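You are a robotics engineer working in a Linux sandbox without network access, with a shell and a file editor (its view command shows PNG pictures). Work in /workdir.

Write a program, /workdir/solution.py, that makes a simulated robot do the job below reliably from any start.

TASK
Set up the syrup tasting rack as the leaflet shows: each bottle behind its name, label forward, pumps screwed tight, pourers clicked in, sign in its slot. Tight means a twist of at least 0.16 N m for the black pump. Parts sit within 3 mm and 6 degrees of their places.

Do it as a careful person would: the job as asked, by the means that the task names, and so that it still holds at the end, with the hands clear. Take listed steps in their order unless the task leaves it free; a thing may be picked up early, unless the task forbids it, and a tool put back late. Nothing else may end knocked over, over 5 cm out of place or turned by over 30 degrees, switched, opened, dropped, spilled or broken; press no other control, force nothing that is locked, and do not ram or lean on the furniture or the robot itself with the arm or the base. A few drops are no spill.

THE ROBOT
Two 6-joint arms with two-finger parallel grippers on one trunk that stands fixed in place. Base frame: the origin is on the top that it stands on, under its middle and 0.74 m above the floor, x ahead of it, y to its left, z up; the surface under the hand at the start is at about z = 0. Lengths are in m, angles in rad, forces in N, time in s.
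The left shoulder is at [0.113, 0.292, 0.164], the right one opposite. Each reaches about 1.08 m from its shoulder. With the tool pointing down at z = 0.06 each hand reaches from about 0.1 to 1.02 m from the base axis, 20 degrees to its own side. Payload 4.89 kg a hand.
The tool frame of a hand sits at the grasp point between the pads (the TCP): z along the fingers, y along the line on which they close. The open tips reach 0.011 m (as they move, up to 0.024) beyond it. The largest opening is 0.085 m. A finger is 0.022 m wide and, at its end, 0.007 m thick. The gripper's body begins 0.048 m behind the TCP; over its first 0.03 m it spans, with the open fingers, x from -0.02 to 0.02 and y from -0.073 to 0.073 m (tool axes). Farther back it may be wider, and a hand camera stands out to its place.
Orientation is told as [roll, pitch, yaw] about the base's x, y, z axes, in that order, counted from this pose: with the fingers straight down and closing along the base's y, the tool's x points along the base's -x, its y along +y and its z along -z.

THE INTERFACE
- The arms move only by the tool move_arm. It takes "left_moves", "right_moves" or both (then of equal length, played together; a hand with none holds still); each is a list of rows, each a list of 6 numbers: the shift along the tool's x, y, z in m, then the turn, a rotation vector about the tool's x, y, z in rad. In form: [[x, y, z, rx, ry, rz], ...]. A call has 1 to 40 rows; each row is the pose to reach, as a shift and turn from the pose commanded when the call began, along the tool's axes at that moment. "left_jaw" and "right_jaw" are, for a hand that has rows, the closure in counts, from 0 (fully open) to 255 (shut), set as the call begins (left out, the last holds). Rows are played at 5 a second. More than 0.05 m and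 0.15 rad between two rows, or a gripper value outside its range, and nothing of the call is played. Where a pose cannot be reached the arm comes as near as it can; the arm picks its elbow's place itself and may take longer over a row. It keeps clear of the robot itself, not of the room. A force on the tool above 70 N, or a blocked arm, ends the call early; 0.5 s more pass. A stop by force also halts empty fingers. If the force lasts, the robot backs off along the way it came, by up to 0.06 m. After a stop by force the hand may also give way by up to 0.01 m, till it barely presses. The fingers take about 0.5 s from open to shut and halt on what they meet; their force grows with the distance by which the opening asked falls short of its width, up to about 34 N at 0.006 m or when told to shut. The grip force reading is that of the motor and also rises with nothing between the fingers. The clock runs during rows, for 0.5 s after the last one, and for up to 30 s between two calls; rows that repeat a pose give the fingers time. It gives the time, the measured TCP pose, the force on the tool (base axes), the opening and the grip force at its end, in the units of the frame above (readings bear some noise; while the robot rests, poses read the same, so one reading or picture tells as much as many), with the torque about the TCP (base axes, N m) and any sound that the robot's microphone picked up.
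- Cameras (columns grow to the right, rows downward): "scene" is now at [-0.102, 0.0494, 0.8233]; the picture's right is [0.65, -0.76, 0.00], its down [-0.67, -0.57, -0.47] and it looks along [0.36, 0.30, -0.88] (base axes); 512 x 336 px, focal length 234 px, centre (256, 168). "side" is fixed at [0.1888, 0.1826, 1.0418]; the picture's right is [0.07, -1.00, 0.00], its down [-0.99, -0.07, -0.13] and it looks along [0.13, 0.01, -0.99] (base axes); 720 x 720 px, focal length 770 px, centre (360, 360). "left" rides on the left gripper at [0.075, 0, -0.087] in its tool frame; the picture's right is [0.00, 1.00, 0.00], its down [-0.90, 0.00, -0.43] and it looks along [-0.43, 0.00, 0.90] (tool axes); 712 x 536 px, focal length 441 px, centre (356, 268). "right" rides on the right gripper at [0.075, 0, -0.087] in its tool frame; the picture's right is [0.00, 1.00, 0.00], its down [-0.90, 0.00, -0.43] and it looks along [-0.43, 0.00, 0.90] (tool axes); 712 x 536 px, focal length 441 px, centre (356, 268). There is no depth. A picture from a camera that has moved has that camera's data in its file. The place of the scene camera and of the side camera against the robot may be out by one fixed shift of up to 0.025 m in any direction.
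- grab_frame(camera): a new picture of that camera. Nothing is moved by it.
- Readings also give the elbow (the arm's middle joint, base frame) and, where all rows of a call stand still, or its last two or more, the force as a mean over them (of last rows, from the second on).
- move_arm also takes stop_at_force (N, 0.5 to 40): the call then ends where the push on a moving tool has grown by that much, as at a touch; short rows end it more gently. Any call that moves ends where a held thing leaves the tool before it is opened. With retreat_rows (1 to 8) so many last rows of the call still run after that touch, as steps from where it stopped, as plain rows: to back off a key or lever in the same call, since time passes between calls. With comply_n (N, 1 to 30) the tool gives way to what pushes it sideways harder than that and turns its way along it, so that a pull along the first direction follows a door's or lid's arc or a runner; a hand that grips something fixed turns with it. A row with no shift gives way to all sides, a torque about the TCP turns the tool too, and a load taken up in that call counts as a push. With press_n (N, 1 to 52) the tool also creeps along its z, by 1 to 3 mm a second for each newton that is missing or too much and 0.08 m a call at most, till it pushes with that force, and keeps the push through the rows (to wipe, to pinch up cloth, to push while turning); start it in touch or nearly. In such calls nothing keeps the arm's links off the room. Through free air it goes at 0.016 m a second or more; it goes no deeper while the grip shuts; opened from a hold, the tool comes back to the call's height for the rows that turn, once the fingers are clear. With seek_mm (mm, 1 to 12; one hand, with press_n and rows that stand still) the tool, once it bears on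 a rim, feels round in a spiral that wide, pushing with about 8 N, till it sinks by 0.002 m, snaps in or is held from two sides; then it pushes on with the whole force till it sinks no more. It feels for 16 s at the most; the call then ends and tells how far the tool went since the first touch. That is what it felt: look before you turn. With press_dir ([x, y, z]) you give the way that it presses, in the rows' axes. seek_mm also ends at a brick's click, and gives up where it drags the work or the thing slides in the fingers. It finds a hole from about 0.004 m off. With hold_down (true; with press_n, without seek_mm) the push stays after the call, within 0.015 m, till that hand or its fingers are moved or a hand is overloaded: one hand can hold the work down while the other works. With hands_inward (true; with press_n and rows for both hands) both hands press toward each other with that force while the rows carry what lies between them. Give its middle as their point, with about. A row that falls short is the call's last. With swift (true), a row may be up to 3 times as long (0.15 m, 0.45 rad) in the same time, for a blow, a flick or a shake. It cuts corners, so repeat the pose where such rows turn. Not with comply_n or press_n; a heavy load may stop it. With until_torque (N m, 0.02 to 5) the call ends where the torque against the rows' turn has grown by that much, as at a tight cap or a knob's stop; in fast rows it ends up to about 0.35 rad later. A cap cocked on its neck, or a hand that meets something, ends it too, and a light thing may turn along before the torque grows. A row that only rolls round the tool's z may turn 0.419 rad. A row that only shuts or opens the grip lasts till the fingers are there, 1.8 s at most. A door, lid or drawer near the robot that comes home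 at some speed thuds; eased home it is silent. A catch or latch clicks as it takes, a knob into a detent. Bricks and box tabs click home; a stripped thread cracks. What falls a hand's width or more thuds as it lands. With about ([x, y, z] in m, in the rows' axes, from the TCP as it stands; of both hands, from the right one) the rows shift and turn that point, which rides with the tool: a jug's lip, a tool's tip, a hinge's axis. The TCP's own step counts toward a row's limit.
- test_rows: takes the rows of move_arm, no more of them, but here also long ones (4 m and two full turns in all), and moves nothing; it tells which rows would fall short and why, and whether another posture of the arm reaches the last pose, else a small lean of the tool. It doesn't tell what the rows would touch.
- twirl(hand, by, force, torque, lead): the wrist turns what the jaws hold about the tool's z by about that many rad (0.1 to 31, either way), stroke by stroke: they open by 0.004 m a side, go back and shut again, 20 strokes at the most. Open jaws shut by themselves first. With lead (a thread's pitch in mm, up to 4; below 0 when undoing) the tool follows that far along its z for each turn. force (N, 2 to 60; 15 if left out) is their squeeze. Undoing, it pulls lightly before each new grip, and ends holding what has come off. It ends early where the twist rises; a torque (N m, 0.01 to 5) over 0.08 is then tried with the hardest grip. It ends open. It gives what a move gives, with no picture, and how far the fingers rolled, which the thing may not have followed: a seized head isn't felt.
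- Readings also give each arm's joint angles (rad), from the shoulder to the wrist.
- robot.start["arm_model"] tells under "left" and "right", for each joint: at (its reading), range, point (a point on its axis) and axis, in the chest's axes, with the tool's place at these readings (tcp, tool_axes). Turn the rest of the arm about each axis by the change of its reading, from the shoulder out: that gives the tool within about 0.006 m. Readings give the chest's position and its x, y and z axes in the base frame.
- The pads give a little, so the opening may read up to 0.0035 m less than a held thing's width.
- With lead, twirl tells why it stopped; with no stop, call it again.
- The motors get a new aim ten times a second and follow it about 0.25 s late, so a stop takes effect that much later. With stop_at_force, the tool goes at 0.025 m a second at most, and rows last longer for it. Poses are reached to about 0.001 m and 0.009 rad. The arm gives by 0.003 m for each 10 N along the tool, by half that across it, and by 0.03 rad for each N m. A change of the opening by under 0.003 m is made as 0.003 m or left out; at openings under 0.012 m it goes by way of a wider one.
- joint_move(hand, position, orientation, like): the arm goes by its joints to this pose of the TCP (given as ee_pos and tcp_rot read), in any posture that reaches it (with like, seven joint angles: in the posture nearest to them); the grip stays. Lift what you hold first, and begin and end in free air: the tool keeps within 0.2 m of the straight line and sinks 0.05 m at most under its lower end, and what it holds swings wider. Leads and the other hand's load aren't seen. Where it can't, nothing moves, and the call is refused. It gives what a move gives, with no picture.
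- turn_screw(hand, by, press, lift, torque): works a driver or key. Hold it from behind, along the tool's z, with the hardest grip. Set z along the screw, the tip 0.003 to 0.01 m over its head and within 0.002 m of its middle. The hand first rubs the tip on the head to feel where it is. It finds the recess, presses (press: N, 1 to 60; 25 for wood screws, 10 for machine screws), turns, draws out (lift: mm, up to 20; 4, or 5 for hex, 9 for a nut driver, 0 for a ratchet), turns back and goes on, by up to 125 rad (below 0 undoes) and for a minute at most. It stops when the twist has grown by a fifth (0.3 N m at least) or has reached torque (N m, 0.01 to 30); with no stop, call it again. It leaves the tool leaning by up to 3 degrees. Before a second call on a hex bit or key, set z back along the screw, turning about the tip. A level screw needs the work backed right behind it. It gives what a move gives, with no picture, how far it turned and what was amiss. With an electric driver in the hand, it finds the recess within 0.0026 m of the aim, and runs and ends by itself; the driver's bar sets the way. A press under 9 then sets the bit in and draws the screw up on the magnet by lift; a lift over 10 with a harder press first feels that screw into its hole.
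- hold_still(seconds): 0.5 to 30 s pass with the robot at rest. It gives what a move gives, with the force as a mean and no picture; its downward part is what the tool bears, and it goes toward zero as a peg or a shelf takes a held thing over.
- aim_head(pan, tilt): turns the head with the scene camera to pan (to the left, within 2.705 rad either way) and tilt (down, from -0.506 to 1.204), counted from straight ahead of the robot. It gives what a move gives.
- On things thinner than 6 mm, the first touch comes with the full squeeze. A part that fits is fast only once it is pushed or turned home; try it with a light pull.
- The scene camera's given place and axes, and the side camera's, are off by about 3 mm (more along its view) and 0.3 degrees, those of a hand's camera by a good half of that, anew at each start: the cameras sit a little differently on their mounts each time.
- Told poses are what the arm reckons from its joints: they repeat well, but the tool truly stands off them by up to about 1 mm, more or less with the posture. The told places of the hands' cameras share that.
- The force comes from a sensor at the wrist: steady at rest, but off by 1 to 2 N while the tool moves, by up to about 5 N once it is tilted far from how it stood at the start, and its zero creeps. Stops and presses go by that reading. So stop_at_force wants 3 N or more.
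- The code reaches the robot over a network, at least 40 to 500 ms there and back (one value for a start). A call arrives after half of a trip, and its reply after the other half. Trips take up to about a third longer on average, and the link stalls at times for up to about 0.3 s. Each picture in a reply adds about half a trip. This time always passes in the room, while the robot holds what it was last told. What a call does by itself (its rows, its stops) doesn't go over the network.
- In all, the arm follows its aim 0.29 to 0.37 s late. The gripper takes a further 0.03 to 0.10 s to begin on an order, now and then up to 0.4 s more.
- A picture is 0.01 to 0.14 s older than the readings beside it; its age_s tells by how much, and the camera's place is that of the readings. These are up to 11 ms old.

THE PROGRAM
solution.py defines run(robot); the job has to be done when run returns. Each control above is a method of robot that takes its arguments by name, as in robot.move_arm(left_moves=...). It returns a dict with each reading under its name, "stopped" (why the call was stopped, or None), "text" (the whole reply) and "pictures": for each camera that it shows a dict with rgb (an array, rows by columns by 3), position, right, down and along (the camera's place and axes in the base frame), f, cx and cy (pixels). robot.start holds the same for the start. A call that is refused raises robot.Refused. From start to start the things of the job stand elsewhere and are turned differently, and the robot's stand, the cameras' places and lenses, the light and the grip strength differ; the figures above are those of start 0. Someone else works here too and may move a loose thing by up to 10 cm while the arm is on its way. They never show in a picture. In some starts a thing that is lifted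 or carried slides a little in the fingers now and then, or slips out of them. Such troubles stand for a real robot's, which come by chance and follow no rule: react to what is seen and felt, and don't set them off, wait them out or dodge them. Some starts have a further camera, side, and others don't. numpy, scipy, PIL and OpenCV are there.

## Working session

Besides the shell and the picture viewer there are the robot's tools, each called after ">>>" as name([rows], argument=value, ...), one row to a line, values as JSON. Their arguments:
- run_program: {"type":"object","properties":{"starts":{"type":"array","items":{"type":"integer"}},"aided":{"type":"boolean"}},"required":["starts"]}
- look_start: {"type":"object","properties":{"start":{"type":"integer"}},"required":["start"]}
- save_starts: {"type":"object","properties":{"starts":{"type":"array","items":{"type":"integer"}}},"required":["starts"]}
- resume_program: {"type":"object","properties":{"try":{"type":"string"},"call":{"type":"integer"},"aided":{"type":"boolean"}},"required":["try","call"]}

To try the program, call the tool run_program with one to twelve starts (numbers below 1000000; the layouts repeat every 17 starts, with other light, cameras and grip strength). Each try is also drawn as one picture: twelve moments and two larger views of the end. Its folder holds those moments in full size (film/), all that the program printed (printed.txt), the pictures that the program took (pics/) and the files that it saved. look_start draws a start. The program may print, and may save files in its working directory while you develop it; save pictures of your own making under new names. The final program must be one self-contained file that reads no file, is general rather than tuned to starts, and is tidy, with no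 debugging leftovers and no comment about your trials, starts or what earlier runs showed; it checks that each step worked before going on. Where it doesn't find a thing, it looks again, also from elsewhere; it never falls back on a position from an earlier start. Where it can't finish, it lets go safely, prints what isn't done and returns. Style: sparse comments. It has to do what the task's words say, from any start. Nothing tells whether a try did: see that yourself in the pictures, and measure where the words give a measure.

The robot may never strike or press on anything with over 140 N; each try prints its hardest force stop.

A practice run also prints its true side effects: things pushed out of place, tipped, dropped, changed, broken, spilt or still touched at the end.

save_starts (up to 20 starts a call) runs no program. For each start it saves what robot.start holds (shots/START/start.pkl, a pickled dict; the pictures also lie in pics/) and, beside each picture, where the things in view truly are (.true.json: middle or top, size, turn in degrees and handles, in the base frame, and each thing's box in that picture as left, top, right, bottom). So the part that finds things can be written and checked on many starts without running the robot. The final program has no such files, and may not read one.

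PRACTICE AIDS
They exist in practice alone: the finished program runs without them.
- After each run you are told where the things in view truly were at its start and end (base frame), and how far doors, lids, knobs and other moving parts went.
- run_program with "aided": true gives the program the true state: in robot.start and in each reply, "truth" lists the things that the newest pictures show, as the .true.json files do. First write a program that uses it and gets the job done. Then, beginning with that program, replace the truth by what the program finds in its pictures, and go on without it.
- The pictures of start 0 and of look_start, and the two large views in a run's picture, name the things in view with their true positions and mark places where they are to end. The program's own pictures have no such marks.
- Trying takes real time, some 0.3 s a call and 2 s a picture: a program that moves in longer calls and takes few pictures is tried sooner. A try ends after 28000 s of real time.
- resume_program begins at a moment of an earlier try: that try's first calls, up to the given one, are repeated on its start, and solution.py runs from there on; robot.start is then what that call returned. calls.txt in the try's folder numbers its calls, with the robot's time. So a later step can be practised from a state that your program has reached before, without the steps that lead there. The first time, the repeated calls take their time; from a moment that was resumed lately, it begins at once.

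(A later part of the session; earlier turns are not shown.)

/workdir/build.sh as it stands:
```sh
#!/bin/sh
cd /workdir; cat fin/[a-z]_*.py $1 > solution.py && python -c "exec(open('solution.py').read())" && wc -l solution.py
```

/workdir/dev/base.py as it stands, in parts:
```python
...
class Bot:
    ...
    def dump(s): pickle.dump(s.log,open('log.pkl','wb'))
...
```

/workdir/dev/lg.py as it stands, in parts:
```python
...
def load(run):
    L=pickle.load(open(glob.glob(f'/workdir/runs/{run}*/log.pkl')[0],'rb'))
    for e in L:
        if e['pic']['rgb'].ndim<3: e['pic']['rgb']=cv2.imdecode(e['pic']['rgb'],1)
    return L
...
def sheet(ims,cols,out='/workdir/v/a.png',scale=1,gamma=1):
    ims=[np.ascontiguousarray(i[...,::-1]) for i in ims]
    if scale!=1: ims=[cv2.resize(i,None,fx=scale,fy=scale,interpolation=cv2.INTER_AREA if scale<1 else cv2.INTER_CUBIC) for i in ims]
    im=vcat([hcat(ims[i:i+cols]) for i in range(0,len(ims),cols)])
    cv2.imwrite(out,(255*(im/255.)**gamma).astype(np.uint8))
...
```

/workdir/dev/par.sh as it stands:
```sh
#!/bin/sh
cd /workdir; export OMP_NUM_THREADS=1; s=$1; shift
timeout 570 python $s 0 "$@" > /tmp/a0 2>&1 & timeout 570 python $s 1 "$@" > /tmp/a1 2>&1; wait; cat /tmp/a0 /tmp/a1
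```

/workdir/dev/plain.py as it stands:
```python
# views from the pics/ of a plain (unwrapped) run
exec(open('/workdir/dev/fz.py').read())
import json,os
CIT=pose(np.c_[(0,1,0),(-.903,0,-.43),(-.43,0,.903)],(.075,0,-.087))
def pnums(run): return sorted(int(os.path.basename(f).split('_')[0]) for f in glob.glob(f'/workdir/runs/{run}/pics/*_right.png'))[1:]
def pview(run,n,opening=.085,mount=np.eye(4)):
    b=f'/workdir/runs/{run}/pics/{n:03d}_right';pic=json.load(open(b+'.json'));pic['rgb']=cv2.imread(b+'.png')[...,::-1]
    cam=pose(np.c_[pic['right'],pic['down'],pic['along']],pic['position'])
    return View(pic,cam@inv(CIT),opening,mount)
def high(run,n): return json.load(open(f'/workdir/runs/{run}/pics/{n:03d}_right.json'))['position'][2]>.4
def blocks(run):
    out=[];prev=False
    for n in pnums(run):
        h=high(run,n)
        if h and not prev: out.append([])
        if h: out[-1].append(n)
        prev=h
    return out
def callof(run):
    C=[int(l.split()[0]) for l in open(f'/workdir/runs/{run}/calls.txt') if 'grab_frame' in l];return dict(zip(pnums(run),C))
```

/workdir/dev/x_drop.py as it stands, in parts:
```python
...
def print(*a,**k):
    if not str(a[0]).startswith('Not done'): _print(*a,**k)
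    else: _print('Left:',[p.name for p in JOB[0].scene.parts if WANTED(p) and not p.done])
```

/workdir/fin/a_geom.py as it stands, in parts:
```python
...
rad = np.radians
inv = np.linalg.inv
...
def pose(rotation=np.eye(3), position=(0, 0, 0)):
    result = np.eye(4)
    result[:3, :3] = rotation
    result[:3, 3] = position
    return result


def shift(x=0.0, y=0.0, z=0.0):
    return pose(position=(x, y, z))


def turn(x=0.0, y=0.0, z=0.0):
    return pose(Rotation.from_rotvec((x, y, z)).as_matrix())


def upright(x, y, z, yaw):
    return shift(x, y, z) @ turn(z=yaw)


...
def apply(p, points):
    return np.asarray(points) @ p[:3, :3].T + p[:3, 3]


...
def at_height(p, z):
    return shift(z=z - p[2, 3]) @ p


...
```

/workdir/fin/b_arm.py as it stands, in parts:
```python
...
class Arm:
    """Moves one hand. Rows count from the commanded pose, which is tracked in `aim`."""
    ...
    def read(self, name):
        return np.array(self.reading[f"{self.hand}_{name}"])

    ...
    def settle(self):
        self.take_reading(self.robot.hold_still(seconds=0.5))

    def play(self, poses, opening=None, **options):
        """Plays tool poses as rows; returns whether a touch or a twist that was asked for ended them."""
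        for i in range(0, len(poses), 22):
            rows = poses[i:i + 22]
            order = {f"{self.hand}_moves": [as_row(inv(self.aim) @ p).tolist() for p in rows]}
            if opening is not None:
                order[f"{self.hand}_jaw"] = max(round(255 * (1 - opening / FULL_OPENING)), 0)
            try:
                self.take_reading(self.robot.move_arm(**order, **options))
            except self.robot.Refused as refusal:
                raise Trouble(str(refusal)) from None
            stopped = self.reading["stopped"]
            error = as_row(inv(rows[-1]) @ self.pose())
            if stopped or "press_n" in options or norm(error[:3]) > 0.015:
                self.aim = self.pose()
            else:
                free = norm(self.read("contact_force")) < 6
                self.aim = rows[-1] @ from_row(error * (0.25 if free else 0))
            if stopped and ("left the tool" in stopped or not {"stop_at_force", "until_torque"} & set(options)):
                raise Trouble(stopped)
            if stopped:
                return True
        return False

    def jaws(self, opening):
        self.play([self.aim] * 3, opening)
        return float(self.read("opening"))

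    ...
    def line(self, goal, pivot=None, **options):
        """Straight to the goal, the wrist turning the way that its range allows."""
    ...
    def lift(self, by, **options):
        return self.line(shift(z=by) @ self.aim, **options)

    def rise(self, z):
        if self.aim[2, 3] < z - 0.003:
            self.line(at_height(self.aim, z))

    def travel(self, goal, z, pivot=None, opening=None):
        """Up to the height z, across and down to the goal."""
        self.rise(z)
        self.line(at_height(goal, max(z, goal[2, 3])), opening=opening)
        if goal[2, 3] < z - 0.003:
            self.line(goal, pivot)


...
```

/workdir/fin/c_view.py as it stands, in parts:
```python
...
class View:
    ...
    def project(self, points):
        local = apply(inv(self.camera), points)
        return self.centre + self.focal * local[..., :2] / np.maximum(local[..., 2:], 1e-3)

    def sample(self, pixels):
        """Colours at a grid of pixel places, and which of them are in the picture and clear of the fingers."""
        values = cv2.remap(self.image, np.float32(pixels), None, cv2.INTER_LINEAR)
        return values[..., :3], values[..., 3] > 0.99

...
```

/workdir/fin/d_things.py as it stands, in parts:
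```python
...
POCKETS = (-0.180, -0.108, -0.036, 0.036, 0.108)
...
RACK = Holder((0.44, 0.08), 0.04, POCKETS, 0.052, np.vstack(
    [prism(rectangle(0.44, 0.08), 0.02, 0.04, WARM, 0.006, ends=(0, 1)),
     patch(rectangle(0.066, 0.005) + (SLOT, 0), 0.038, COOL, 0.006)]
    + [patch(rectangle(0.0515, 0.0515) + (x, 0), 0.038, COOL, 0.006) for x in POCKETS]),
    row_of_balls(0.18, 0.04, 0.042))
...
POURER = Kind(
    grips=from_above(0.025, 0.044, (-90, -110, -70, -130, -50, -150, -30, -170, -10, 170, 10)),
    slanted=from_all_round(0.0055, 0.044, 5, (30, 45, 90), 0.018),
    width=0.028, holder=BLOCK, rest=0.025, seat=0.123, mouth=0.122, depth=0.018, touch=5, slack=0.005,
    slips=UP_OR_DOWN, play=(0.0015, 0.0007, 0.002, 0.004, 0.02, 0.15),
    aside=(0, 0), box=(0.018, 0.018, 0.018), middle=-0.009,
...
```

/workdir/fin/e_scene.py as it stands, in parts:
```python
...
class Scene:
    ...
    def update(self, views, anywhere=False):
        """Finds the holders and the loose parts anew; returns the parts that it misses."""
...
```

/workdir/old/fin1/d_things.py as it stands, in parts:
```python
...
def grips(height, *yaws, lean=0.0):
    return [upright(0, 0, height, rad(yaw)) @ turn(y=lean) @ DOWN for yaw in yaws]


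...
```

View /workdir/v/a.png

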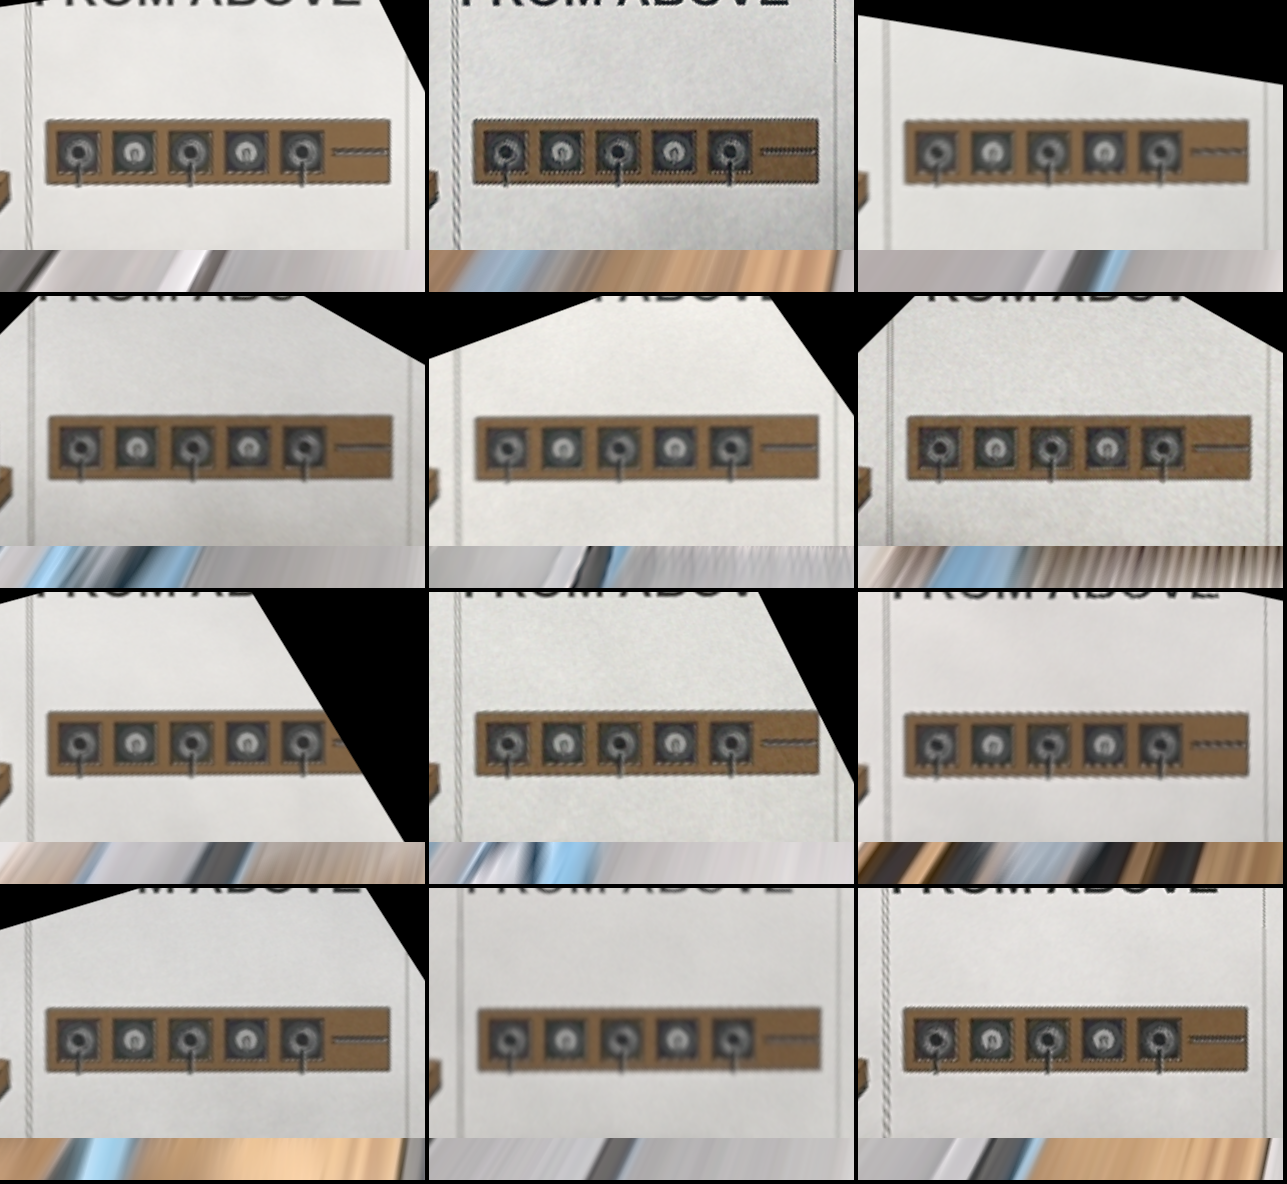

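```bash
cd /workdir && cat > dev/t_names.py <<'E'
exec(open('/workdir/dev/plain.py').read())
ims=[]
for run in [os.path.basename(d) for d in sorted(glob.glob('/workdir/runs/042_*'))][int(sys.argv[1])::2]:
    V_=[pview(run,n) for n in blocks(run)[0]];sc=Scene();sc.update(V_)
    W=[pview(run,n,.03,sc.mount) for n in pnums(run)[6:30]]
    def rect(P,xs,ys,views):
        x,y=np.meshgrid(xs,ys);pts=apply(P,np.dstack([x,y,0*x]));best=None
        for v in views:
            px=v.project(pts);rgb,free=v.sample(px);front=apply(inv(P),v.camera[:3,3])[2]>0
            a=cv2.contourArea(np.float32(px[[0,0,-1,-1],[0,-1,-1,0]]))*free.mean()**6*front*(free.mean()>.9)
            if best is None or a>best[0]: best=(a,rgb)
        return (np.clip(best[1]*1.0,0,1)**.6*255).astype(np.uint8)
    ims.append(np.hstack([rect(sc.holders[RACK]@shift(x,-.04)@turn(x=np.pi/2),np.arange(-.036,.036,.0005),np.arange(.042,0,-.0007),W) for x in POCKETS]))
pickle.dump(ims,open(f'/tmp/n{sys.argv[1]}.pkl','wb'))
E
dev/par.sh dev/t_names.py; python - <<'E'
exec(open('/workdir/dev/fz.py').read())
sheet(pickle.load(open('/tmp/n0.pkl','rb'))+pickle.load(open('/tmp/n1.pkl','rb')),2)
E
```

```text
(no output)
```

View /workdir/v/a.png

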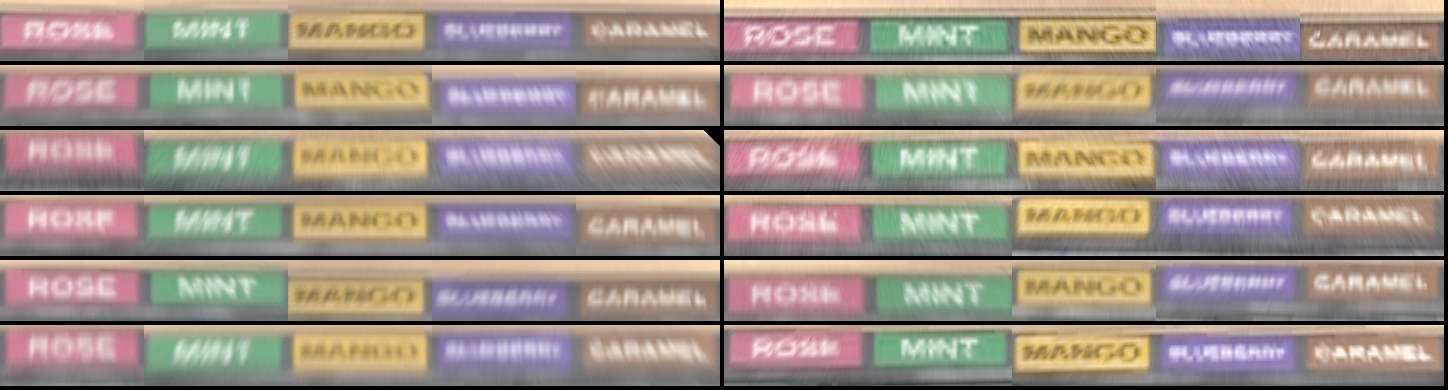

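>>> run_program(starts=[242,243,244,245,246,247,248,249,250,251,252,253])

```text
start 242: the program ran to its end; ended at 763 s after 468 calls; force stops 0; side effects: none; picture: runs/043_start242/film.png
truly, at the start (base frame, m): tasting rack middle [0.179, 0.306, 0.02], turned -141.0 degrees; rose sample bottle middle [0.395, 0.309, 0.056], turned -123.0 degrees; mint sample bottle middle [0.424, 0.195, 0.056], turned -131.0 degrees; mango sample bottle middle [0.348, 0.228, 0.056], turned -152.0 degrees; blueberry sample bottle middle [0.426, 0.394, 0.056], turned -107.0 degrees; caramel sample bottle middle [0.493, 0.142, 0.056], turned -151.0 degrees; tasting sign middle [0.113, 0.044, 0.061], turned -146.0 degrees; black pump middle [0.39, 0.04, 0.084], turned 15.0 degrees; black pump middle [0.324, 0.022, 0.084], turned 15.0 degrees; black pump middle [0.258, 0.005, 0.084], turned 15.0 degrees; steel pourer middle [0.234, 0.202, 0.045], turned -127.0 degrees; steel pourer middle [0.194, 0.149, 0.045], turned -127.0 degrees; pump stand middle [0.321, 0.036, 0.052], turned -75.0 degrees; leaflet middle [0.629, 0.053, 0.133], turned -136.0 degrees; pourer block middle [0.215, 0.175, 0.013], turned -127.0 degrees; sign rest middle [0.113, 0.044, 0.013], turned -146.0 degrees
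truly, at the end (base frame, m): tasting rack middle [0.179, 0.306, 0.02], turned -141.0 degrees; rose sample bottle middle [0.318, 0.419, 0.066], turned -142.0 degrees; mint sample bottle middle [0.262, 0.374, 0.066], turned -140.0 degrees; mango sample bottle middle [0.207, 0.328, 0.066], turned -142.0 degrees; blueberry sample bottle middle [0.151, 0.283, 0.066], turned -141.0 degrees; caramel sample bottle middle [0.095, 0.237, 0.066], turned -142.0 degrees; tasting sign middle [0.038, 0.189, 0.065], turned -141.0 degrees; black pump middle [0.087, 0.248, 0.086], turned -142.0 degrees; black pump middle [0.198, 0.339, 0.086], turned -141.0 degrees; black pump middle [0.309, 0.43, 0.086], turned -141.0 degrees; steel pourer middle [0.15, 0.285, 0.142], turned -141.0 degrees; steel pourer middle [0.261, 0.376, 0.142], turned -141.0 degrees; pump stand middle [0.321, 0.036, 0.052], turned -75.0 degrees; pourer block middle [0.215, 0.175, 0.013], turned -127.0 degrees; leaflet middle [0.629, 0.053, 0.133], turned -136.0 degrees; sign rest middle [0.113, 0.044, 0.013], turned -146.0 degrees
The rack is set up.

start 243: the program ran to its end; ended at 992 s after 472 calls; force stops 0; side effects: none; picture: runs/043_start243/film.png
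truly, at the start (base frame, m): tasting rack middle [0.194, 0.216, 0.02], turned -131.0 degrees; rose sample bottle middle [0.371, 0.194, 0.056], turned 142.0 degrees; mint sample bottle middle [0.412, 0.082, 0.056], turned -141.0 degrees; mango sample bottle middle [0.28, 0.152, 0.056], turned -145.0 degrees; blueberry sample bottle middle [0.436, 0.313, 0.056], turned -141.0 degrees; caramel sample bottle middle [0.468, 0.155, 0.056], turned -157.0 degrees; tasting sign middle [0.117, -0.061, 0.061], turned -126.0 degrees; black pump middle [0.34, 0.026, 0.084], turned 45.0 degrees; black pump middle [0.292, -0.022, 0.084], turned 45.0 degrees; black pump middle [0.244, -0.07, 0.084], turned 45.0 degrees; steel pourer middle [0.229, 0.078, 0.045], turned -135.0 degrees; steel pourer middle [0.182, 0.032, 0.045], turned -135.0 degrees; leaflet middle [0.561, -0.017, 0.133], turned -136.0 degrees; pump stand middle [0.282, -0.012, 0.052], turned -45.0 degrees
truly, at the end (base frame, m): tasting rack middle [0.194, 0.216, 0.02], turned -131.0 degrees; rose sample bottle middle [0.312, 0.352, 0.066], turned -132.0 degrees; mint sample bottle middle [0.265, 0.299, 0.066], turned -131.0 degrees; mango sample bottle middle [0.218, 0.243, 0.066], turned -131.0 degrees; blueberry sample bottle middle [0.17, 0.189, 0.066], turned -131.0 degrees; caramel sample bottle middle [0.123, 0.134, 0.066], turned -132.0 degrees; tasting sign middle [0.074, 0.079, 0.065], turned -131.0 degrees; black pump middle [0.113, 0.143, 0.086], turned -131.0 degrees; black pump middle [0.207, 0.252, 0.086], turned -130.0 degrees; black pump middle [0.301, 0.361, 0.086], turned -131.0 degrees; steel pourer middle [0.169, 0.19, 0.142], turned -130.0 degrees; steel pourer middle [0.263, 0.3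, 0.142], turned -130.0 degrees; pump stand middle [0.282, -0.012, 0.052], turned -45.0 degrees; pourer block middle [0.207, 0.054, 0.013], turned -135.0 degrees; leaflet middle [0.561, -0.017, 0.133], turned -136.0 degrees
The rack is set up.

start 244: the program ran to its end; ended at 916 s after 514 calls; force stops 0; side effects: none; picture: runs/043_start244/film.png
truly, at the start (base frame, m): tasting rack middle [0.192, 0.228, 0.02], turned -122.0 degrees; rose sample bottle middle [0.415, 0.255, 0.056], turned -126.0 degrees; mint sample bottle middle [0.446, 0.13, 0.056], turned -162.0 degrees; mango sample bottle middle [0.361, 0.188, 0.056], turned -138.0 degrees; blueberry sample bottle middle [0.509, 0.357, 0.056], turned -150.0 degrees; caramel sample bottle middle [0.517, 0.246, 0.056], turned -132.0 degrees; tasting sign middle [0.174, 0.001, 0.061], turned -135.0 degrees; black pump middle [0.382, -0.008, 0.084], turned 36.0 degrees; black pump middle [0.327, -0.048, 0.084], turned 36.0 degrees; black pump middle [0.271, -0.088, 0.084], turned 36.0 degrees; steel pourer middle [0.297, 0.128, 0.045], turned -129.0 degrees; steel pourer middle [0.256, 0.077, 0.045], turned -129.0 degrees; leaflet middle [0.621, -0.001, 0.133], turned -135.0 degrees; pump stand middle [0.318, -0.037, 0.052], turned -54.0 degrees; pourer block middle [0.278, 0.101, 0.013], turned -129.0 degrees; sign rest middle [0.174, 0.001, 0.013], turned -135.0 degrees
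truly, at the end (base frame, m): tasting rack middle [0.192, 0.228, 0.02], turned -122.0 degrees; rose sample bottle middle [0.287, 0.38, 0.066], turned -123.0 degrees; mint sample bottle middle [0.249, 0.321, 0.066], turned -122.0 degrees; mango sample bottle middle [0.211, 0.259, 0.066], turned -123.0 degrees; blueberry sample bottle middle [0.172, 0.199, 0.066], turned -122.0 degrees; caramel sample bottle middle [0.134, 0.136, 0.066], turned -123.0 degrees; tasting sign middle [0.095, 0.074, 0.065], turned -122.0 degrees; black pump middle [0.122, 0.144, 0.086], turned -123.0 degrees; black pump middle [0.199, 0.267, 0.086], turned -122.0 degrees; black pump middle [0.275, 0.388, 0.086], turned -122.0 degrees; steel pourer middle [0.171, 0.2, 0.142], turned -122.0 degrees; steel pourer middle [0.248, 0.322, 0.142], turned -121.0 degrees; pourer block middle [0.278, 0.101, 0.013], turned -129.0 degrees; pump stand middle [0.318, -0.037, 0.052], turned -54.0 degrees; sign rest middle [0.174, 0.001, 0.013], turned -135.0 degrees; leaflet middle [0.621, -0.001, 0.133], turned -135.0 degrees
The rack is set up.

start 245: the program ran to its end; ended at 887 s after 472 calls; force stops 0; side effects: none; picture: runs/043_start245/film.png
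truly, at the start (base frame, m): tasting rack middle [0.197, 0.287, 0.02], turned -130.0 degrees; rose sample bottle middle [0.389, 0.277, 0.056], turned -137.0 degrees; mint sample bottle middle [0.452, 0.197, 0.056], turned -139.0 degrees; mango sample bottle middle [0.304, 0.242, 0.056], turned -126.0 degrees; blueberry sample bottle middle [0.444, 0.36, 0.056], turned -140.0 degrees; caramel sample bottle middle [0.513, 0.288, 0.056], turned -129.0 degrees; tasting sign middle [0.182, 0.002, 0.061], turned -149.0 degrees; black pump middle [0.371, 0.134, 0.084], turned 83.0 degrees; black pump middle [0.362, 0.066, 0.084], turned 83.0 degrees; black pump middle [0.354, -0.001, 0.084], turned 83.0 degrees; steel pourer middle [0.245, 0.188, 0.045], turned -139.0 degrees; steel pourer middle [0.196, 0.144, 0.045], turned -139.0 degrees; pump stand middle [0.348, 0.068, 0.052], turned -7.0 degrees; leaflet middle [0.621, 0.054, 0.133], turned -135.0 degrees; pourer block middle [0.222, 0.165, 0.013], turned -139.0 degrees; sign rest middle [0.182, 0.002, 0.013], turned -149.0 degrees
truly, at the end (base frame, m): tasting rack middle [0.197, 0.287, 0.02], turned -130.0 degrees; rose sample bottle middle [0.313, 0.425, 0.066], turned -131.0 degrees; mint sample bottle middle [0.267, 0.37, 0.066], turned -130.0 degrees; mango sample bottle middle [0.22, 0.315, 0.066], turned -131.0 degrees; blueberry sample bottle middle [0.173, 0.26, 0.066], turned -130.0 degrees; caramel sample bottle middle [0.128, 0.205, 0.066], turned -131.0 degrees; tasting sign middle [0.079, 0.147, 0.065], turned -130.0 degrees; black pump middle [0.117, 0.214, 0.086], turned -130.0 degrees; black pump middle [0.209, 0.324, 0.086], turned -130.0 degrees; black pump middle [0.302, 0.434, 0.086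], turned -130.0 degrees; steel pourer middle [0.172, 0.261, 0.142], turned -128.0 degrees; steel pourer middle [0.266, 0.371, 0.142], turned -129.0 degrees; pump stand middle [0.348, 0.068, 0.052], turned -7.0 degrees; pourer block middle [0.222, 0.166, 0.013], turned -139.0 degrees; sign rest middle [0.181, 0.004, 0.013], turned -149.0 degrees; leaflet middle [0.621, 0.054, 0.133], turned -135.0 degrees
The rack is set up.

start 246: the program ran to its end; ended at 939 s after 513 calls; force stops 0; side effects: none; picture: runs/043_start246/film.png
truly, at the start (base frame, m): tasting rack middle [0.18, 0.242, 0.02], turned -133.0 degrees; rose sample bottle middle [0.397, 0.294, 0.056], turned -136.0 degrees; mint sample bottle middle [0.451, 0.168, 0.056], turned -134.0 degrees; mango sample bottle middle [0.364, 0.224, 0.056], turned -127.0 degrees; blueberry sample bottle middle [0.463, 0.418, 0.056], turned -152.0 degrees; caramel sample bottle middle [0.483, 0.271, 0.056], turned 92.0 degrees; tasting sign middle [0.135, 0.022, 0.061], turned -111.0 degrees; black pump middle [0.4, 0.094, 0.084], turned 45.0 degrees; black pump middle [0.351, 0.046, 0.084], turned 45.0 degrees; black pump middle [0.303, -0.002, 0.084], turned 45.0 degrees; steel pourer middle [0.253, 0.19, 0.045], turned -126.0 degrees; steel pourer middle [0.214, 0.137, 0.045], turned -126.0 degrees; pump stand middle [0.341, 0.056, 0.052], turned -45.0 degrees; leaflet middle [0.621, 0.1, 0.133], turned -133.0 degrees; pourer block middle [0.235, 0.162, 0.013], turned -126.0 degrees; sign rest middle [0.135, 0.022, 0.013], turned -111.0 degrees
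truly, at the end (base frame, m): tasting rack middle [0.18, 0.242, 0.02], turned -133.0 degrees; rose sample bottle middle [0.304, 0.372, 0.066], turned -134.0 degrees; mint sample bottle middle [0.255, 0.32, 0.066], turned -133.0 degrees; mango sample bottle middle [0.205, 0.268, 0.066], turned -134.0 degrees; blueberry sample bottle middle [0.155, 0.216, 0.066], turned -133.0 degrees; caramel sample bottle middle [0.106, 0.163, 0.066], turned -134.0 degrees; tasting sign middle [0.054, 0.109, 0.065], turned -133.0 degrees; black pump middle [0.096, 0.172, 0.086], turned -134.0 degrees; black pump middle [0.195, 0.277, 0.086], turned -133.0 degrees; black pump middle [0.294, 0.382, 0.086], turned -134.0 degrees; steel pourer middle [0.154, 0.217, 0.142], turned -132.0 degrees; steel pourer middle [0.253, 0.321, 0.142], turned -133.0 degrees; pump stand middle [0.341, 0.056, 0.052], turned -45.0 degrees; pourer block middle [0.235, 0.162, 0.013], turned -126.0 degrees; leaflet middle [0.621, 0.1, 0.133], turned -133.0 degrees; sign rest middle [0.135, 0.022, 0.013], turned -111.0 degrees
The rack is set up.

start 247: the program ran to its end; ended at 804 s after 478 calls; force stops 0; side effects: none; picture: runs/043_start247/film.png
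truly, at the start (base frame, m): tasting rack middle [0.218, 0.285, 0.02], turned -148.0 degrees; rose sample bottle middle [0.432, 0.271, 0.056], turned -135.0 degrees; mint sample bottle middle [0.423, 0.101, 0.056], turned 165.0 degrees; mango sample bottle middle [0.358, 0.188, 0.056], turned -135.0 degrees; blueberry sample bottle middle [0.48, 0.336, 0.056], turned -124.0 degrees; caramel sample bottle middle [0.515, 0.162, 0.056], turned -126.0 degrees; tasting sign middle [0.19, 0.043, 0.061], turned -129.0 degrees; black pump middle [0.293, 0.008, 0.084], turned 54.0 degrees; black pump middle [0.254, -0.048, 0.084], turned 54.0 degrees; black pump middle [0.214, -0.103, 0.084], turned 54.0 degrees; steel pourer middle [0.297, 0.152, 0.045], turned -134.0 degrees; steel pourer middle [0.251, 0.105, 0.045], turned -134.0 degrees; leaflet middle [0.605, -0.001, 0.133], turned -125.0 degrees; pump stand middle [0.242, -0.039, 0.052], turned -36.0 degrees; pourer block middle [0.275, 0.127, 0.013], turned -134.0 degrees; sign rest middle [0.19, 0.043, 0.013], turned -129.0 degrees
truly, at the end (base frame, m): tasting rack middle [0.218, 0.285, 0.02], turned -148.0 degrees; rose sample bottle middle [0.371, 0.381, 0.066], turned -149.0 degrees; mint sample bottle middle [0.31, 0.343, 0.066], turned -148.0 degrees; mango sample bottle middle [0.249, 0.304, 0.066], turned -149.0 degrees; blueberry sample bottle middle [0.188, 0.266, 0.066], turned -148.0 degrees; caramel sample bottle middle [0.127, 0.227, 0.066], turned -149.0 degrees; tasting sign middle [0.064, 0.187, 0.065], turned -148.0 degrees; black pump middle [0.119, 0.239, 0.086], turned -149.0 degrees; black pump middle [0.241, 0.316, 0.086], turned -147.0 degrees; black pump middle [0.363, 0.393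, 0.086], turned -148.0 degrees; steel pourer middle [0.187, 0.267, 0.143], turned -148.0 degrees; steel pourer middle [0.309, 0.345, 0.142], turned -148.0 degrees; pourer block middle [0.274, 0.126, 0.013], turned -135.0 degrees; sign rest middle [0.19, 0.043, 0.013], turned -129.0 degrees; pump stand middle [0.242, -0.039, 0.052], turned -36.0 degrees; leaflet middle [0.605, -0.001, 0.133], turned -125.0 degrees
The rack is set up.

start 248: the program ran to its end; ended at 929 s after 464 calls; force stops 0; side effects: none; picture: runs/043_start248/film.png
truly, at the start (base frame, m): tasting rack middle [0.22, 0.274, 0.02], turned -145.0 degrees; rose sample bottle middle [0.397, 0.267, 0.056], turned -129.0 degrees; mint sample bottle middle [0.457, 0.168, 0.056], turned 69.0 degrees; mango sample bottle middle [0.347, 0.215, 0.056], turned -130.0 degrees; blueberry sample bottle middle [0.473, 0.329, 0.056], turned -145.0 degrees; caramel sample bottle middle [0.557, 0.198, 0.056], turned -141.0 degrees; tasting sign middle [0.147, -0.014, 0.061], turned -138.0 degrees; black pump middle [0.39, 0.096, 0.084], turned 68.0 degrees; black pump middle [0.364, 0.033, 0.084], turned 68.0 degrees; black pump middle [0.339, -0.03, 0.084], turned 68.0 degrees; steel pourer middle [0.3, 0.143, 0.045], turned -135.0 degrees; steel pourer middle [0.253, 0.096, 0.045], turned -135.0 degrees; pump stand middle [0.351, 0.038, 0.052], turned -22.0 degrees; leaflet middle [0.588, -0.062, 0.133], turned -133.0 degrees; pourer block middle [0.277, 0.118, 0.013], turned -135.0 degrees; sign rest middle [0.147, -0.014, 0.013], turned -138.0 degrees
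truly, at the end (base frame, m): tasting rack middle [0.22, 0.274, 0.02], turned -145.0 degrees; rose sample bottle middle [0.368, 0.376, 0.066], turned -146.0 degrees; mint sample bottle middle [0.309, 0.336, 0.066], turned -145.0 degrees; mango sample bottle middle [0.25, 0.294, 0.066], turned -146.0 degrees; blueberry sample bottle middle [0.191, 0.253, 0.066], turned -145.0 degrees; caramel sample bottle middle [0.131, 0.212, 0.066], turned -146.0 degrees; tasting sign middle [0.07, 0.17, 0.065], turned -145.0 degrees; black pump middle [0.123, 0.224, 0.086], turned -147.0 degrees; black pump middle [0.241, 0.305, 0.086], turned -145.0 degrees; black pump middle [0.36, 0.388, 0.086], turned -146.0 degrees; steel pourer middle [0.19, 0.255, 0.142], turned -145.0 degrees; steel pourer middle [0.308, 0.337, 0.142], turned -145.0 degrees; pourer block middle [0.278, 0.119, 0.013], turned -135.0 degrees; pump stand middle [0.351, 0.038, 0.052], turned -22.0 degrees; sign rest middle [0.148, -0.014, 0.013], turned -138.0 degrees; leaflet middle [0.588, -0.062, 0.133], turned -133.0 degrees
The rack is set up.

start 249: the program ran to its end; ended at 947 s after 522 calls; force stops 0; side effects: none; picture: runs/043_start249/film.png
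truly, at the start (base frame, m): tasting rack middle [0.2, 0.231, 0.02], turned -139.0 degrees; rose sample bottle middle [0.426, 0.267, 0.056], turned -120.0 degrees; mint sample bottle middle [0.467, 0.165, 0.056], turned 177.0 degrees; mango sample bottle middle [0.367, 0.205, 0.056], turned -143.0 degrees; blueberry sample bottle middle [0.449, 0.442, 0.056], turned -112.0 degrees; caramel sample bottle middle [0.507, 0.237, 0.056], turned -125.0 degrees; tasting sign middle [0.161, 0.001, 0.061], turned -135.0 degrees; black pump middle [0.326, 0.007, 0.084], turned 42.0 degrees; black pump middle [0.275, -0.038, 0.084], turned 42.0 degrees; black pump middle [0.225, -0.083, 0.084], turned 42.0 degrees; steel pourer middle [0.289, 0.155, 0.045], turned -137.0 degrees; steel pourer middle [0.24, 0.11, 0.045], turned -137.0 degrees; leaflet middle [0.572, 0.016, 0.133], turned -139.0 degrees; pump stand middle [0.266, -0.027, 0.052], turned -48.0 degrees; pourer block middle [0.266, 0.132, 0.013], turned -137.0 degrees; sign rest middle [0.161, 0.001, 0.013], turned -135.0 degrees
truly, at the end (base frame, m): tasting rack middle [0.2, 0.231, 0.02], turned -140.0 degrees; rose sample bottle middle [0.337, 0.348, 0.066], turned -141.0 degrees; mint sample bottle middle [0.282, 0.302, 0.066], turned -139.0 degrees; mango sample bottle middle [0.227, 0.255, 0.066], turned -141.0 degrees; blueberry sample bottle middle [0.172, 0.208, 0.066], turned -139.0 degrees; caramel sample bottle middle [0.118, 0.161, 0.066], turned -141.0 degrees; tasting sign middle [0.061, 0.113, 0.065], turned -140.0 degrees; black pump middle [0.109, 0.172, 0.086], turned -140.0 degrees; black pump middle [0.218, 0.265, 0.086], turned -140.0 degrees; black pump middle [0.328, 0.359, 0.086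], turned -141.0 degrees; steel pourer middle [0.171, 0.209, 0.142], turned -140.0 degrees; steel pourer middle [0.282, 0.303, 0.142], turned -140.0 degrees; pourer block middle [0.265, 0.131, 0.013], turned -138.0 degrees; pump stand middle [0.266, -0.027, 0.052], turned -48.0 degrees; leaflet middle [0.572, 0.016, 0.133], turned -139.0 degrees; sign rest middle [0.161, 0.001, 0.013], turned -135.0 degrees
The rack is set up.

start 250: the program ran to its end; ended at 944 s after 536 calls; force stops 0; side effects: none; picture: runs/043_start250/film.png
truly, at the start (base frame, m): tasting rack middle [0.208, 0.196, 0.02], turned -134.0 degrees; rose sample bottle middle [0.435, 0.274, 0.056], turned 13.0 degrees; mint sample bottle middle [0.489, 0.159, 0.056], turned -123.0 degrees; mango sample bottle middle [0.377, 0.18, 0.056], turned -118.0 degrees; blueberry sample bottle middle [0.409, 0.375, 0.056], turned 118.0 degrees; caramel sample bottle middle [0.53, 0.381, 0.056], turned 88.0 degrees; tasting sign middle [0.191, -0.014, 0.061], turned -142.0 degrees; black pump middle [0.408, 0.065, 0.084], turned 45.0 degrees; black pump middle [0.359, 0.017, 0.084], turned 45.0 degrees; black pump middle [0.311, -0.031, 0.084], turned 45.0 degrees; steel pourer middle [0.321, 0.116, 0.045], turned -143.0 degrees; steel pourer middle [0.268, 0.076, 0.045], turned -143.0 degrees; leaflet middle [0.588, -0.017, 0.133], turned -124.0 degrees; pump stand middle [0.349, 0.027, 0.052], turned -45.0 degrees; pourer block middle [0.295, 0.095, 0.013], turned -143.0 degrees; sign rest middle [0.191, -0.014, 0.013], turned -142.0 degrees
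truly, at the end (base frame, m): tasting rack middle [0.208, 0.196, 0.02], turned -134.0 degrees; rose sample bottle middle [0.333, 0.326, 0.066], turned -135.0 degrees; mint sample bottle middle [0.283, 0.273, 0.066], turned -134.0 degrees; mango sample bottle middle [0.233, 0.221, 0.066], turned -135.0 degrees; blueberry sample bottle middle [0.184, 0.17, 0.066], turned -134.0 degrees; caramel sample bottle middle [0.133, 0.118, 0.066], turned -135.0 degrees; tasting sign middle [0.082, 0.064, 0.065], turned -134.0 degrees; black pump middle [0.123, 0.128, 0.086], turned -135.0 degrees; black pump middle [0.222, 0.231, 0.086], turned -134.0 degrees; black pump middle [0.322, 0.335, 0.086], turned -134.0 degrees; steel pourer middle [0.182, 0.171, 0.142], turned -133.0 degrees; steel pourer middle [0.282, 0.274, 0.142], turned -133.0 degrees; pourer block middle [0.295, 0.094, 0.013], turned -143.0 degrees; pump stand middle [0.349, 0.027, 0.052], turned -45.0 degrees; sign rest middle [0.191, -0.013, 0.013], turned -141.0 degrees; leaflet middle [0.588, -0.017, 0.133], turned -124.0 degrees
The rack is set up.

start 251: the program ran to its end; ended at 973 s after 509 calls; force stops 0; side effects: none; picture: runs/043_start251/film.png
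truly, at the start (base frame, m): tasting rack middle [0.234, 0.283, 0.02], turned -130.0 degrees; rose sample bottle middle [0.408, 0.288, 0.056], turned -130.0 degrees; mint sample bottle middle [0.448, 0.124, 0.056], turned -138.0 degrees; mango sample bottle middle [0.372, 0.215, 0.056], turned -129.0 degrees; blueberry sample bottle middle [0.516, 0.377, 0.056], turned -121.0 degrees; caramel sample bottle middle [0.543, 0.229, 0.056], turned 6.0 degrees; tasting sign middle [0.16, 0.008, 0.061], turned -117.0 degrees; black pump middle [0.377, 0.058, 0.084], turned 55.0 degrees; black pump middle [0.338, 0.002, 0.084], turned 55.0 degrees; black pump middle [0.299, -0.054, 0.084], turned 55.0 degrees; steel pourer middle [0.272, 0.149, 0.045], turned -151.0 degrees; steel pourer middle [0.215, 0.116, 0.045], turned -151.0 degrees; pump stand middle [0.327, 0.01, 0.052], turned -35.0 degrees; pourer block middle [0.244, 0.131, 0.013], turned -151.0 degrees; sign rest middle [0.16, 0.008, 0.013], turned -117.0 degrees; leaflet middle [0.72, 0.087, 0.133], turned -137.0 degrees
truly, at the end (base frame, m): tasting rack middle [0.234, 0.283, 0.02], turned -130.0 degrees; rose sample bottle middle [0.349, 0.42, 0.066], turned -130.0 degrees; mint sample bottle middle [0.303, 0.366, 0.066], turned -130.0 degrees; mango sample bottle middle [0.257, 0.309, 0.066], turned -130.0 degrees; blueberry sample bottle middle [0.21, 0.255, 0.066], turned -130.0 degrees; caramel sample bottle middle [0.165, 0.199, 0.066], turned -130.0 degrees; tasting sign middle [0.116, 0.143, 0.065], turned -130.0 degrees; black pump middle [0.154, 0.208, 0.086], turned -130.0 degrees; black pump middle [0.246, 0.318, 0.086], turned -129.0 degrees; black pump middle [0.338, 0.429, 0.086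], turned -130.0 degrees; steel pourer middle [0.209, 0.256, 0.142], turned -130.0 degrees; steel pourer middle [0.302, 0.367, 0.142], turned -129.0 degrees; pourer block middle [0.244, 0.131, 0.013], turned -151.0 degrees; pump stand middle [0.327, 0.01, 0.052], turned -35.0 degrees; sign rest middle [0.161, 0.008, 0.013], turned -117.0 degrees
The rack is set up.

start 252: the program ran to its end; ended at 963 s after 465 calls; force stops 0; side effects: none; picture: runs/043_start252/film.png
truly, at the start (base frame, m): tasting rack middle [0.215, 0.267, 0.02], turned -144.0 degrees; rose sample bottle middle [0.411, 0.262, 0.056], turned -120.0 degrees; mint sample bottle middle [0.409, 0.128, 0.056], turned -157.0 degrees; mango sample bottle middle [0.36, 0.21, 0.056], turned -137.0 degrees; blueberry sample bottle middle [0.53, 0.319, 0.056], turned -137.0 degrees; caramel sample bottle middle [0.536, 0.171, 0.056], turned -108.0 degrees; tasting sign middle [0.18, 0.061, 0.061], turned -132.0 degrees; black pump middle [0.369, 0.023, 0.084], turned 59.0 degrees; black pump middle [0.334, -0.035, 0.084], turned 59.0 degrees; black pump middle [0.298, -0.093, 0.084], turned 59.0 degrees; steel pourer middle [0.302, 0.166, 0.045], turned -143.0 degrees; steel pourer middle [0.25, 0.127, 0.045], turned -143.0 degrees; pump stand middle [0.321, -0.027, 0.052], turned -31.0 degrees; pourer block middle [0.277, 0.145, 0.013], turned -143.0 degrees; sign rest middle [0.18, 0.061, 0.013], turned -132.0 degrees; leaflet middle [0.684, 0.097, 0.133], turned -134.0 degrees
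truly, at the end (base frame, m): tasting rack middle [0.215, 0.267, 0.02], turned -144.0 degrees; rose sample bottle middle [0.362, 0.372, 0.066], turned -145.0 degrees; mint sample bottle middle [0.303, 0.33, 0.066], turned -144.0 degrees; mango sample bottle middle [0.245, 0.288, 0.066], turned -145.0 degrees; blueberry sample bottle middle [0.186, 0.246, 0.066], turned -144.0 degrees; caramel sample bottle middle [0.128, 0.204, 0.066], turned -145.0 degrees; tasting sign middle [0.067, 0.161, 0.065], turned -145.0 degrees; black pump middle [0.12, 0.216, 0.086], turned -145.0 degrees; black pump middle [0.236, 0.299, 0.086], turned -144.0 degrees; black pump middle [0.354, 0.383, 0.086], turned -145.0 degrees; steel pourer middle [0.185, 0.247, 0.142], turned -144.0 degrees; steel pourer middle [0.302, 0.332, 0.142], turned -145.0 degrees; pourer block middle [0.277, 0.145, 0.013], turned -143.0 degrees; pump stand middle [0.321, -0.027, 0.052], turned -31.0 degrees; sign rest middle [0.18, 0.061, 0.013], turned -132.0 degrees; leaflet middle [0.684, 0.097, 0.133], turned -134.0 degrees
The rack is set up.

start 253: the program ran to its end; ended at 907 s after 470 calls; force stops 0; side effects: none; picture: runs/043_start253/film.png
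truly, at the start (base frame, m): tasting rack middle [0.201, 0.232, 0.02], turned -144.0 degrees; rose sample bottle middle [0.421, 0.265, 0.056], turned -148.0 degrees; mint sample bottle middle [0.408, 0.124, 0.056], turned -158.0 degrees; mango sample bottle middle [0.358, 0.212, 0.056], turned -148.0 degrees; blueberry sample bottle middle [0.492, 0.325, 0.056], turned -152.0 degrees; caramel sample bottle middle [0.545, 0.249, 0.056], turned -168.0 degrees; tasting sign middle [0.242, -0.026, 0.061], turned -157.0 degrees; black pump middle [0.479, 0.054, 0.084], turned 44.0 degrees; black pump middle [0.43, 0.007, 0.084], turned 44.0 degrees; black pump middle [0.381, -0.04, 0.084], turned 44.0 degrees; steel pourer middle [0.285, 0.155, 0.045], turned -131.0 degrees; steel pourer middle [0.241, 0.106, 0.045], turned -131.0 degrees; pump stand middle [0.42, 0.017, 0.052], turned -46.0 degrees; pourer block middle [0.264, 0.13, 0.013], turned -131.0 degrees; sign rest middle [0.242, -0.026, 0.013], turned -157.0 degrees; leaflet middle [0.663, 0.009, 0.133], turned -136.0 degrees
truly, at the end (base frame, m): tasting rack middle [0.201, 0.232, 0.02], turned -144.0 degrees; rose sample bottle middle [0.346, 0.337, 0.066], turned -145.0 degrees; mint sample bottle middle [0.288, 0.295, 0.066], turned -144.0 degrees; mango sample bottle middle [0.23, 0.253, 0.066], turned -145.0 degrees; blueberry sample bottle middle [0.172, 0.211, 0.066], turned -144.0 degrees; caramel sample bottle middle [0.114, 0.168, 0.066], turned -145.0 degrees; tasting sign middle [0.054, 0.125, 0.065], turned -144.0 degrees; black pump middle [0.106, 0.18, 0.086], turned -145.0 degrees; black pump middle [0.222, 0.265, 0.086], turned -144.0 degrees; black pump middle [0.338, 0.349, 0.086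], turned -145.0 degrees; steel pourer middle [0.171, 0.212, 0.142], turned -144.0 degrees; steel pourer middle [0.288, 0.297, 0.142], turned -143.0 degrees; pourer block middle [0.264, 0.13, 0.013], turned -132.0 degrees; pump stand middle [0.42, 0.017, 0.052], turned -46.0 degrees; sign rest middle [0.242, -0.025, 0.013], turned -156.0 degrees; leaflet middle [0.663, 0.009, 0.133], turned -136.0 degrees
The rack is set up.
```

```bash
cd /workdir; python - <<'E'
exec(open('/workdir/dev/plain.py').read())
run='043_start247';C=callof(run);L=open(f'/workdir/runs/{run}/calls.txt').read().splitlines();R={c:n for n,c in C.items()}
for l in L[385:]:
    c=int(l.split()[0]);print(l.replace('move_arm','m').replace('hold_still','h').replace(' s ',' '),*( [R[c],(pview(run,R[c]).tool[:3,3]*1000).round(),'\n'] if c in R else ['|']),end=' ')
E
cat dev/x_res.py | head -30
```

```text
386 681.6 m | 387 683.3 m | 388 684.6 m | 389 685.7 h | 390 685.7 grab_frame 437 [252. 103. 161.] 
 391 690.9 m | 392 692.0 h | 393 692.0 grab_frame 441 [252. 103.  51.] 
 394 693.0 m | 395 694.5 m | 396 695.9 m | 397 697.4 m | 398 699.5 m | 399 700.4 m | 400 701.5 h | 401 701.5 grab_frame 449 [310. 341. 181.] 
 402 702.6 m | 403 704.5 m | 404 705.4 m | 405 706.4 m | 406 707.3 m | 407 708.2 m | 408 709.1 m | 409 711.5 m | 410 712.6 m | 411 714.5 m | 412 715.6 h | 413 715.6 grab_frame 461 [310. 343. 198.] 
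 414 716.9 m | 415 718.8 m | 416 720.1 m | 417 721.1 h | 418 721.2 grab_frame 466 [299. 151. 160.] 
 419 726.4 m | 420 727.4 h | 421 727.5 grab_frame 470 [299. 150.  50.] 
 422 728.5 m | 423 730.0 m | 424 731.3 m | 425 733.0 m | 426 734.8 m | 427 735.9 m | 428 736.9 h | 429 737.0 grab_frame 478 [188. 265. 181.] 
 430 738.3 m | 431 740.2 m | 432 741.2 m | 433 742.1 m | 434 743.0 m | 435 743.9 m | 436 744.8 m | 437 745.7 m | 438 748.1 m | 439 749.2 m | 440 750.3 m | 441 751.4 h | 442 751.4 grab_frame 491 [188. 265. 199.] 
 443 752.5 m | 444 754.0 m | 445 756.9 m | 446 758.0 m | 447 759.6 m | 448 760.6 h | 449 760.7 grab_frame 498 [189. 265. 200.] 
 450 761.9 m | 451 764.8 m | 452 766.0 m | 453 767.0 h | 454 767.0 grab_frame 504 [191.  44. 200.] 
 455 771.4 m | 456 772.4 h | 457 772.4 grab_frame 507 [190.  43. 112.] 
 458 773.4 m | 459 775.1 m | 460 776.9 m | 461 778.6 m | 462 780.5 m | 463 782.0 m | 464 783.1 h | 465 783.1 grab_frame 515 [ 57. 197. 169.] 
 466 784.1 m | 467 786.8 m | 468 788.4 m | 469 789.7 m | 470 794.8 m | 471 796.5 m | 472 797.6 h | 473 797.6 grab_frame 523 [ 63. 189. 200.] 
 474 798.8 h | 475 799.7 m | 476 800.8 m | 477 801.9 m | 478 804.2 m | 
# ---- resumed after a fall: every bottle counts as tried once; only bottles are worked on
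_si=Scene.__init__
def si(s):
    _si(s)
    for p in s.parts:
        p.tries=1 if p.kind is BOTTLE else 0
Scene.__init__=si
_next=Scene.next_part
def next_part(s):
    every=s.parts;s.parts=every[:5];p=_next(s);s.parts=every;return p
Scene.next_part=next_part
```

```bash
cd /workdir && cat > dev/x_pull.py <<'E'

def run(robot):
    np.set_printoptions(precision=2,suppress=True)
    heard=lambda r:[l[:150] for l in r['text'].splitlines() if 'heard' in l]+[r.get('stopped')]
    arm=Arm(robot,'right',robot.start);print('start',heard(robot.start),arm.pose()[:3,3]*1000,arm.read('contact_force'),arm.read('opening'))
    P=upright(.1875,.2657,.123,rad(-148))
    def tr(tag):
        T=robot.grab_frame(camera='right').get('truth',[]);print(tag,[(t['name'][:5],t['centre'],t['tilt']) for t in T if ('steel' in t['name'] or 'blue' in t['name']) and abs(t['centre'][0]-.187)<.01])
    tr('a');arm.rise(.2);print(heard(arm.reading));tool=P@POURER.grips[0].tool
    arm.travel(at_height(tool,.2),.24,opening=.044);tr('b');arm.line(tool);arm.jaws(0);print('grip',heard(arm.reading));arm.settle();f0=arm.read('contact_force');tr('c')
    for k in range(4):
        arm.lift(.002);h=heard(arm.reading);arm.settle();print(h,arm.read('contact_force')-f0,arm.pose()[2,3]*1000);tr(k)
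E
./build.sh dev/x_pull.py
```

```text
1413 solution.py
```

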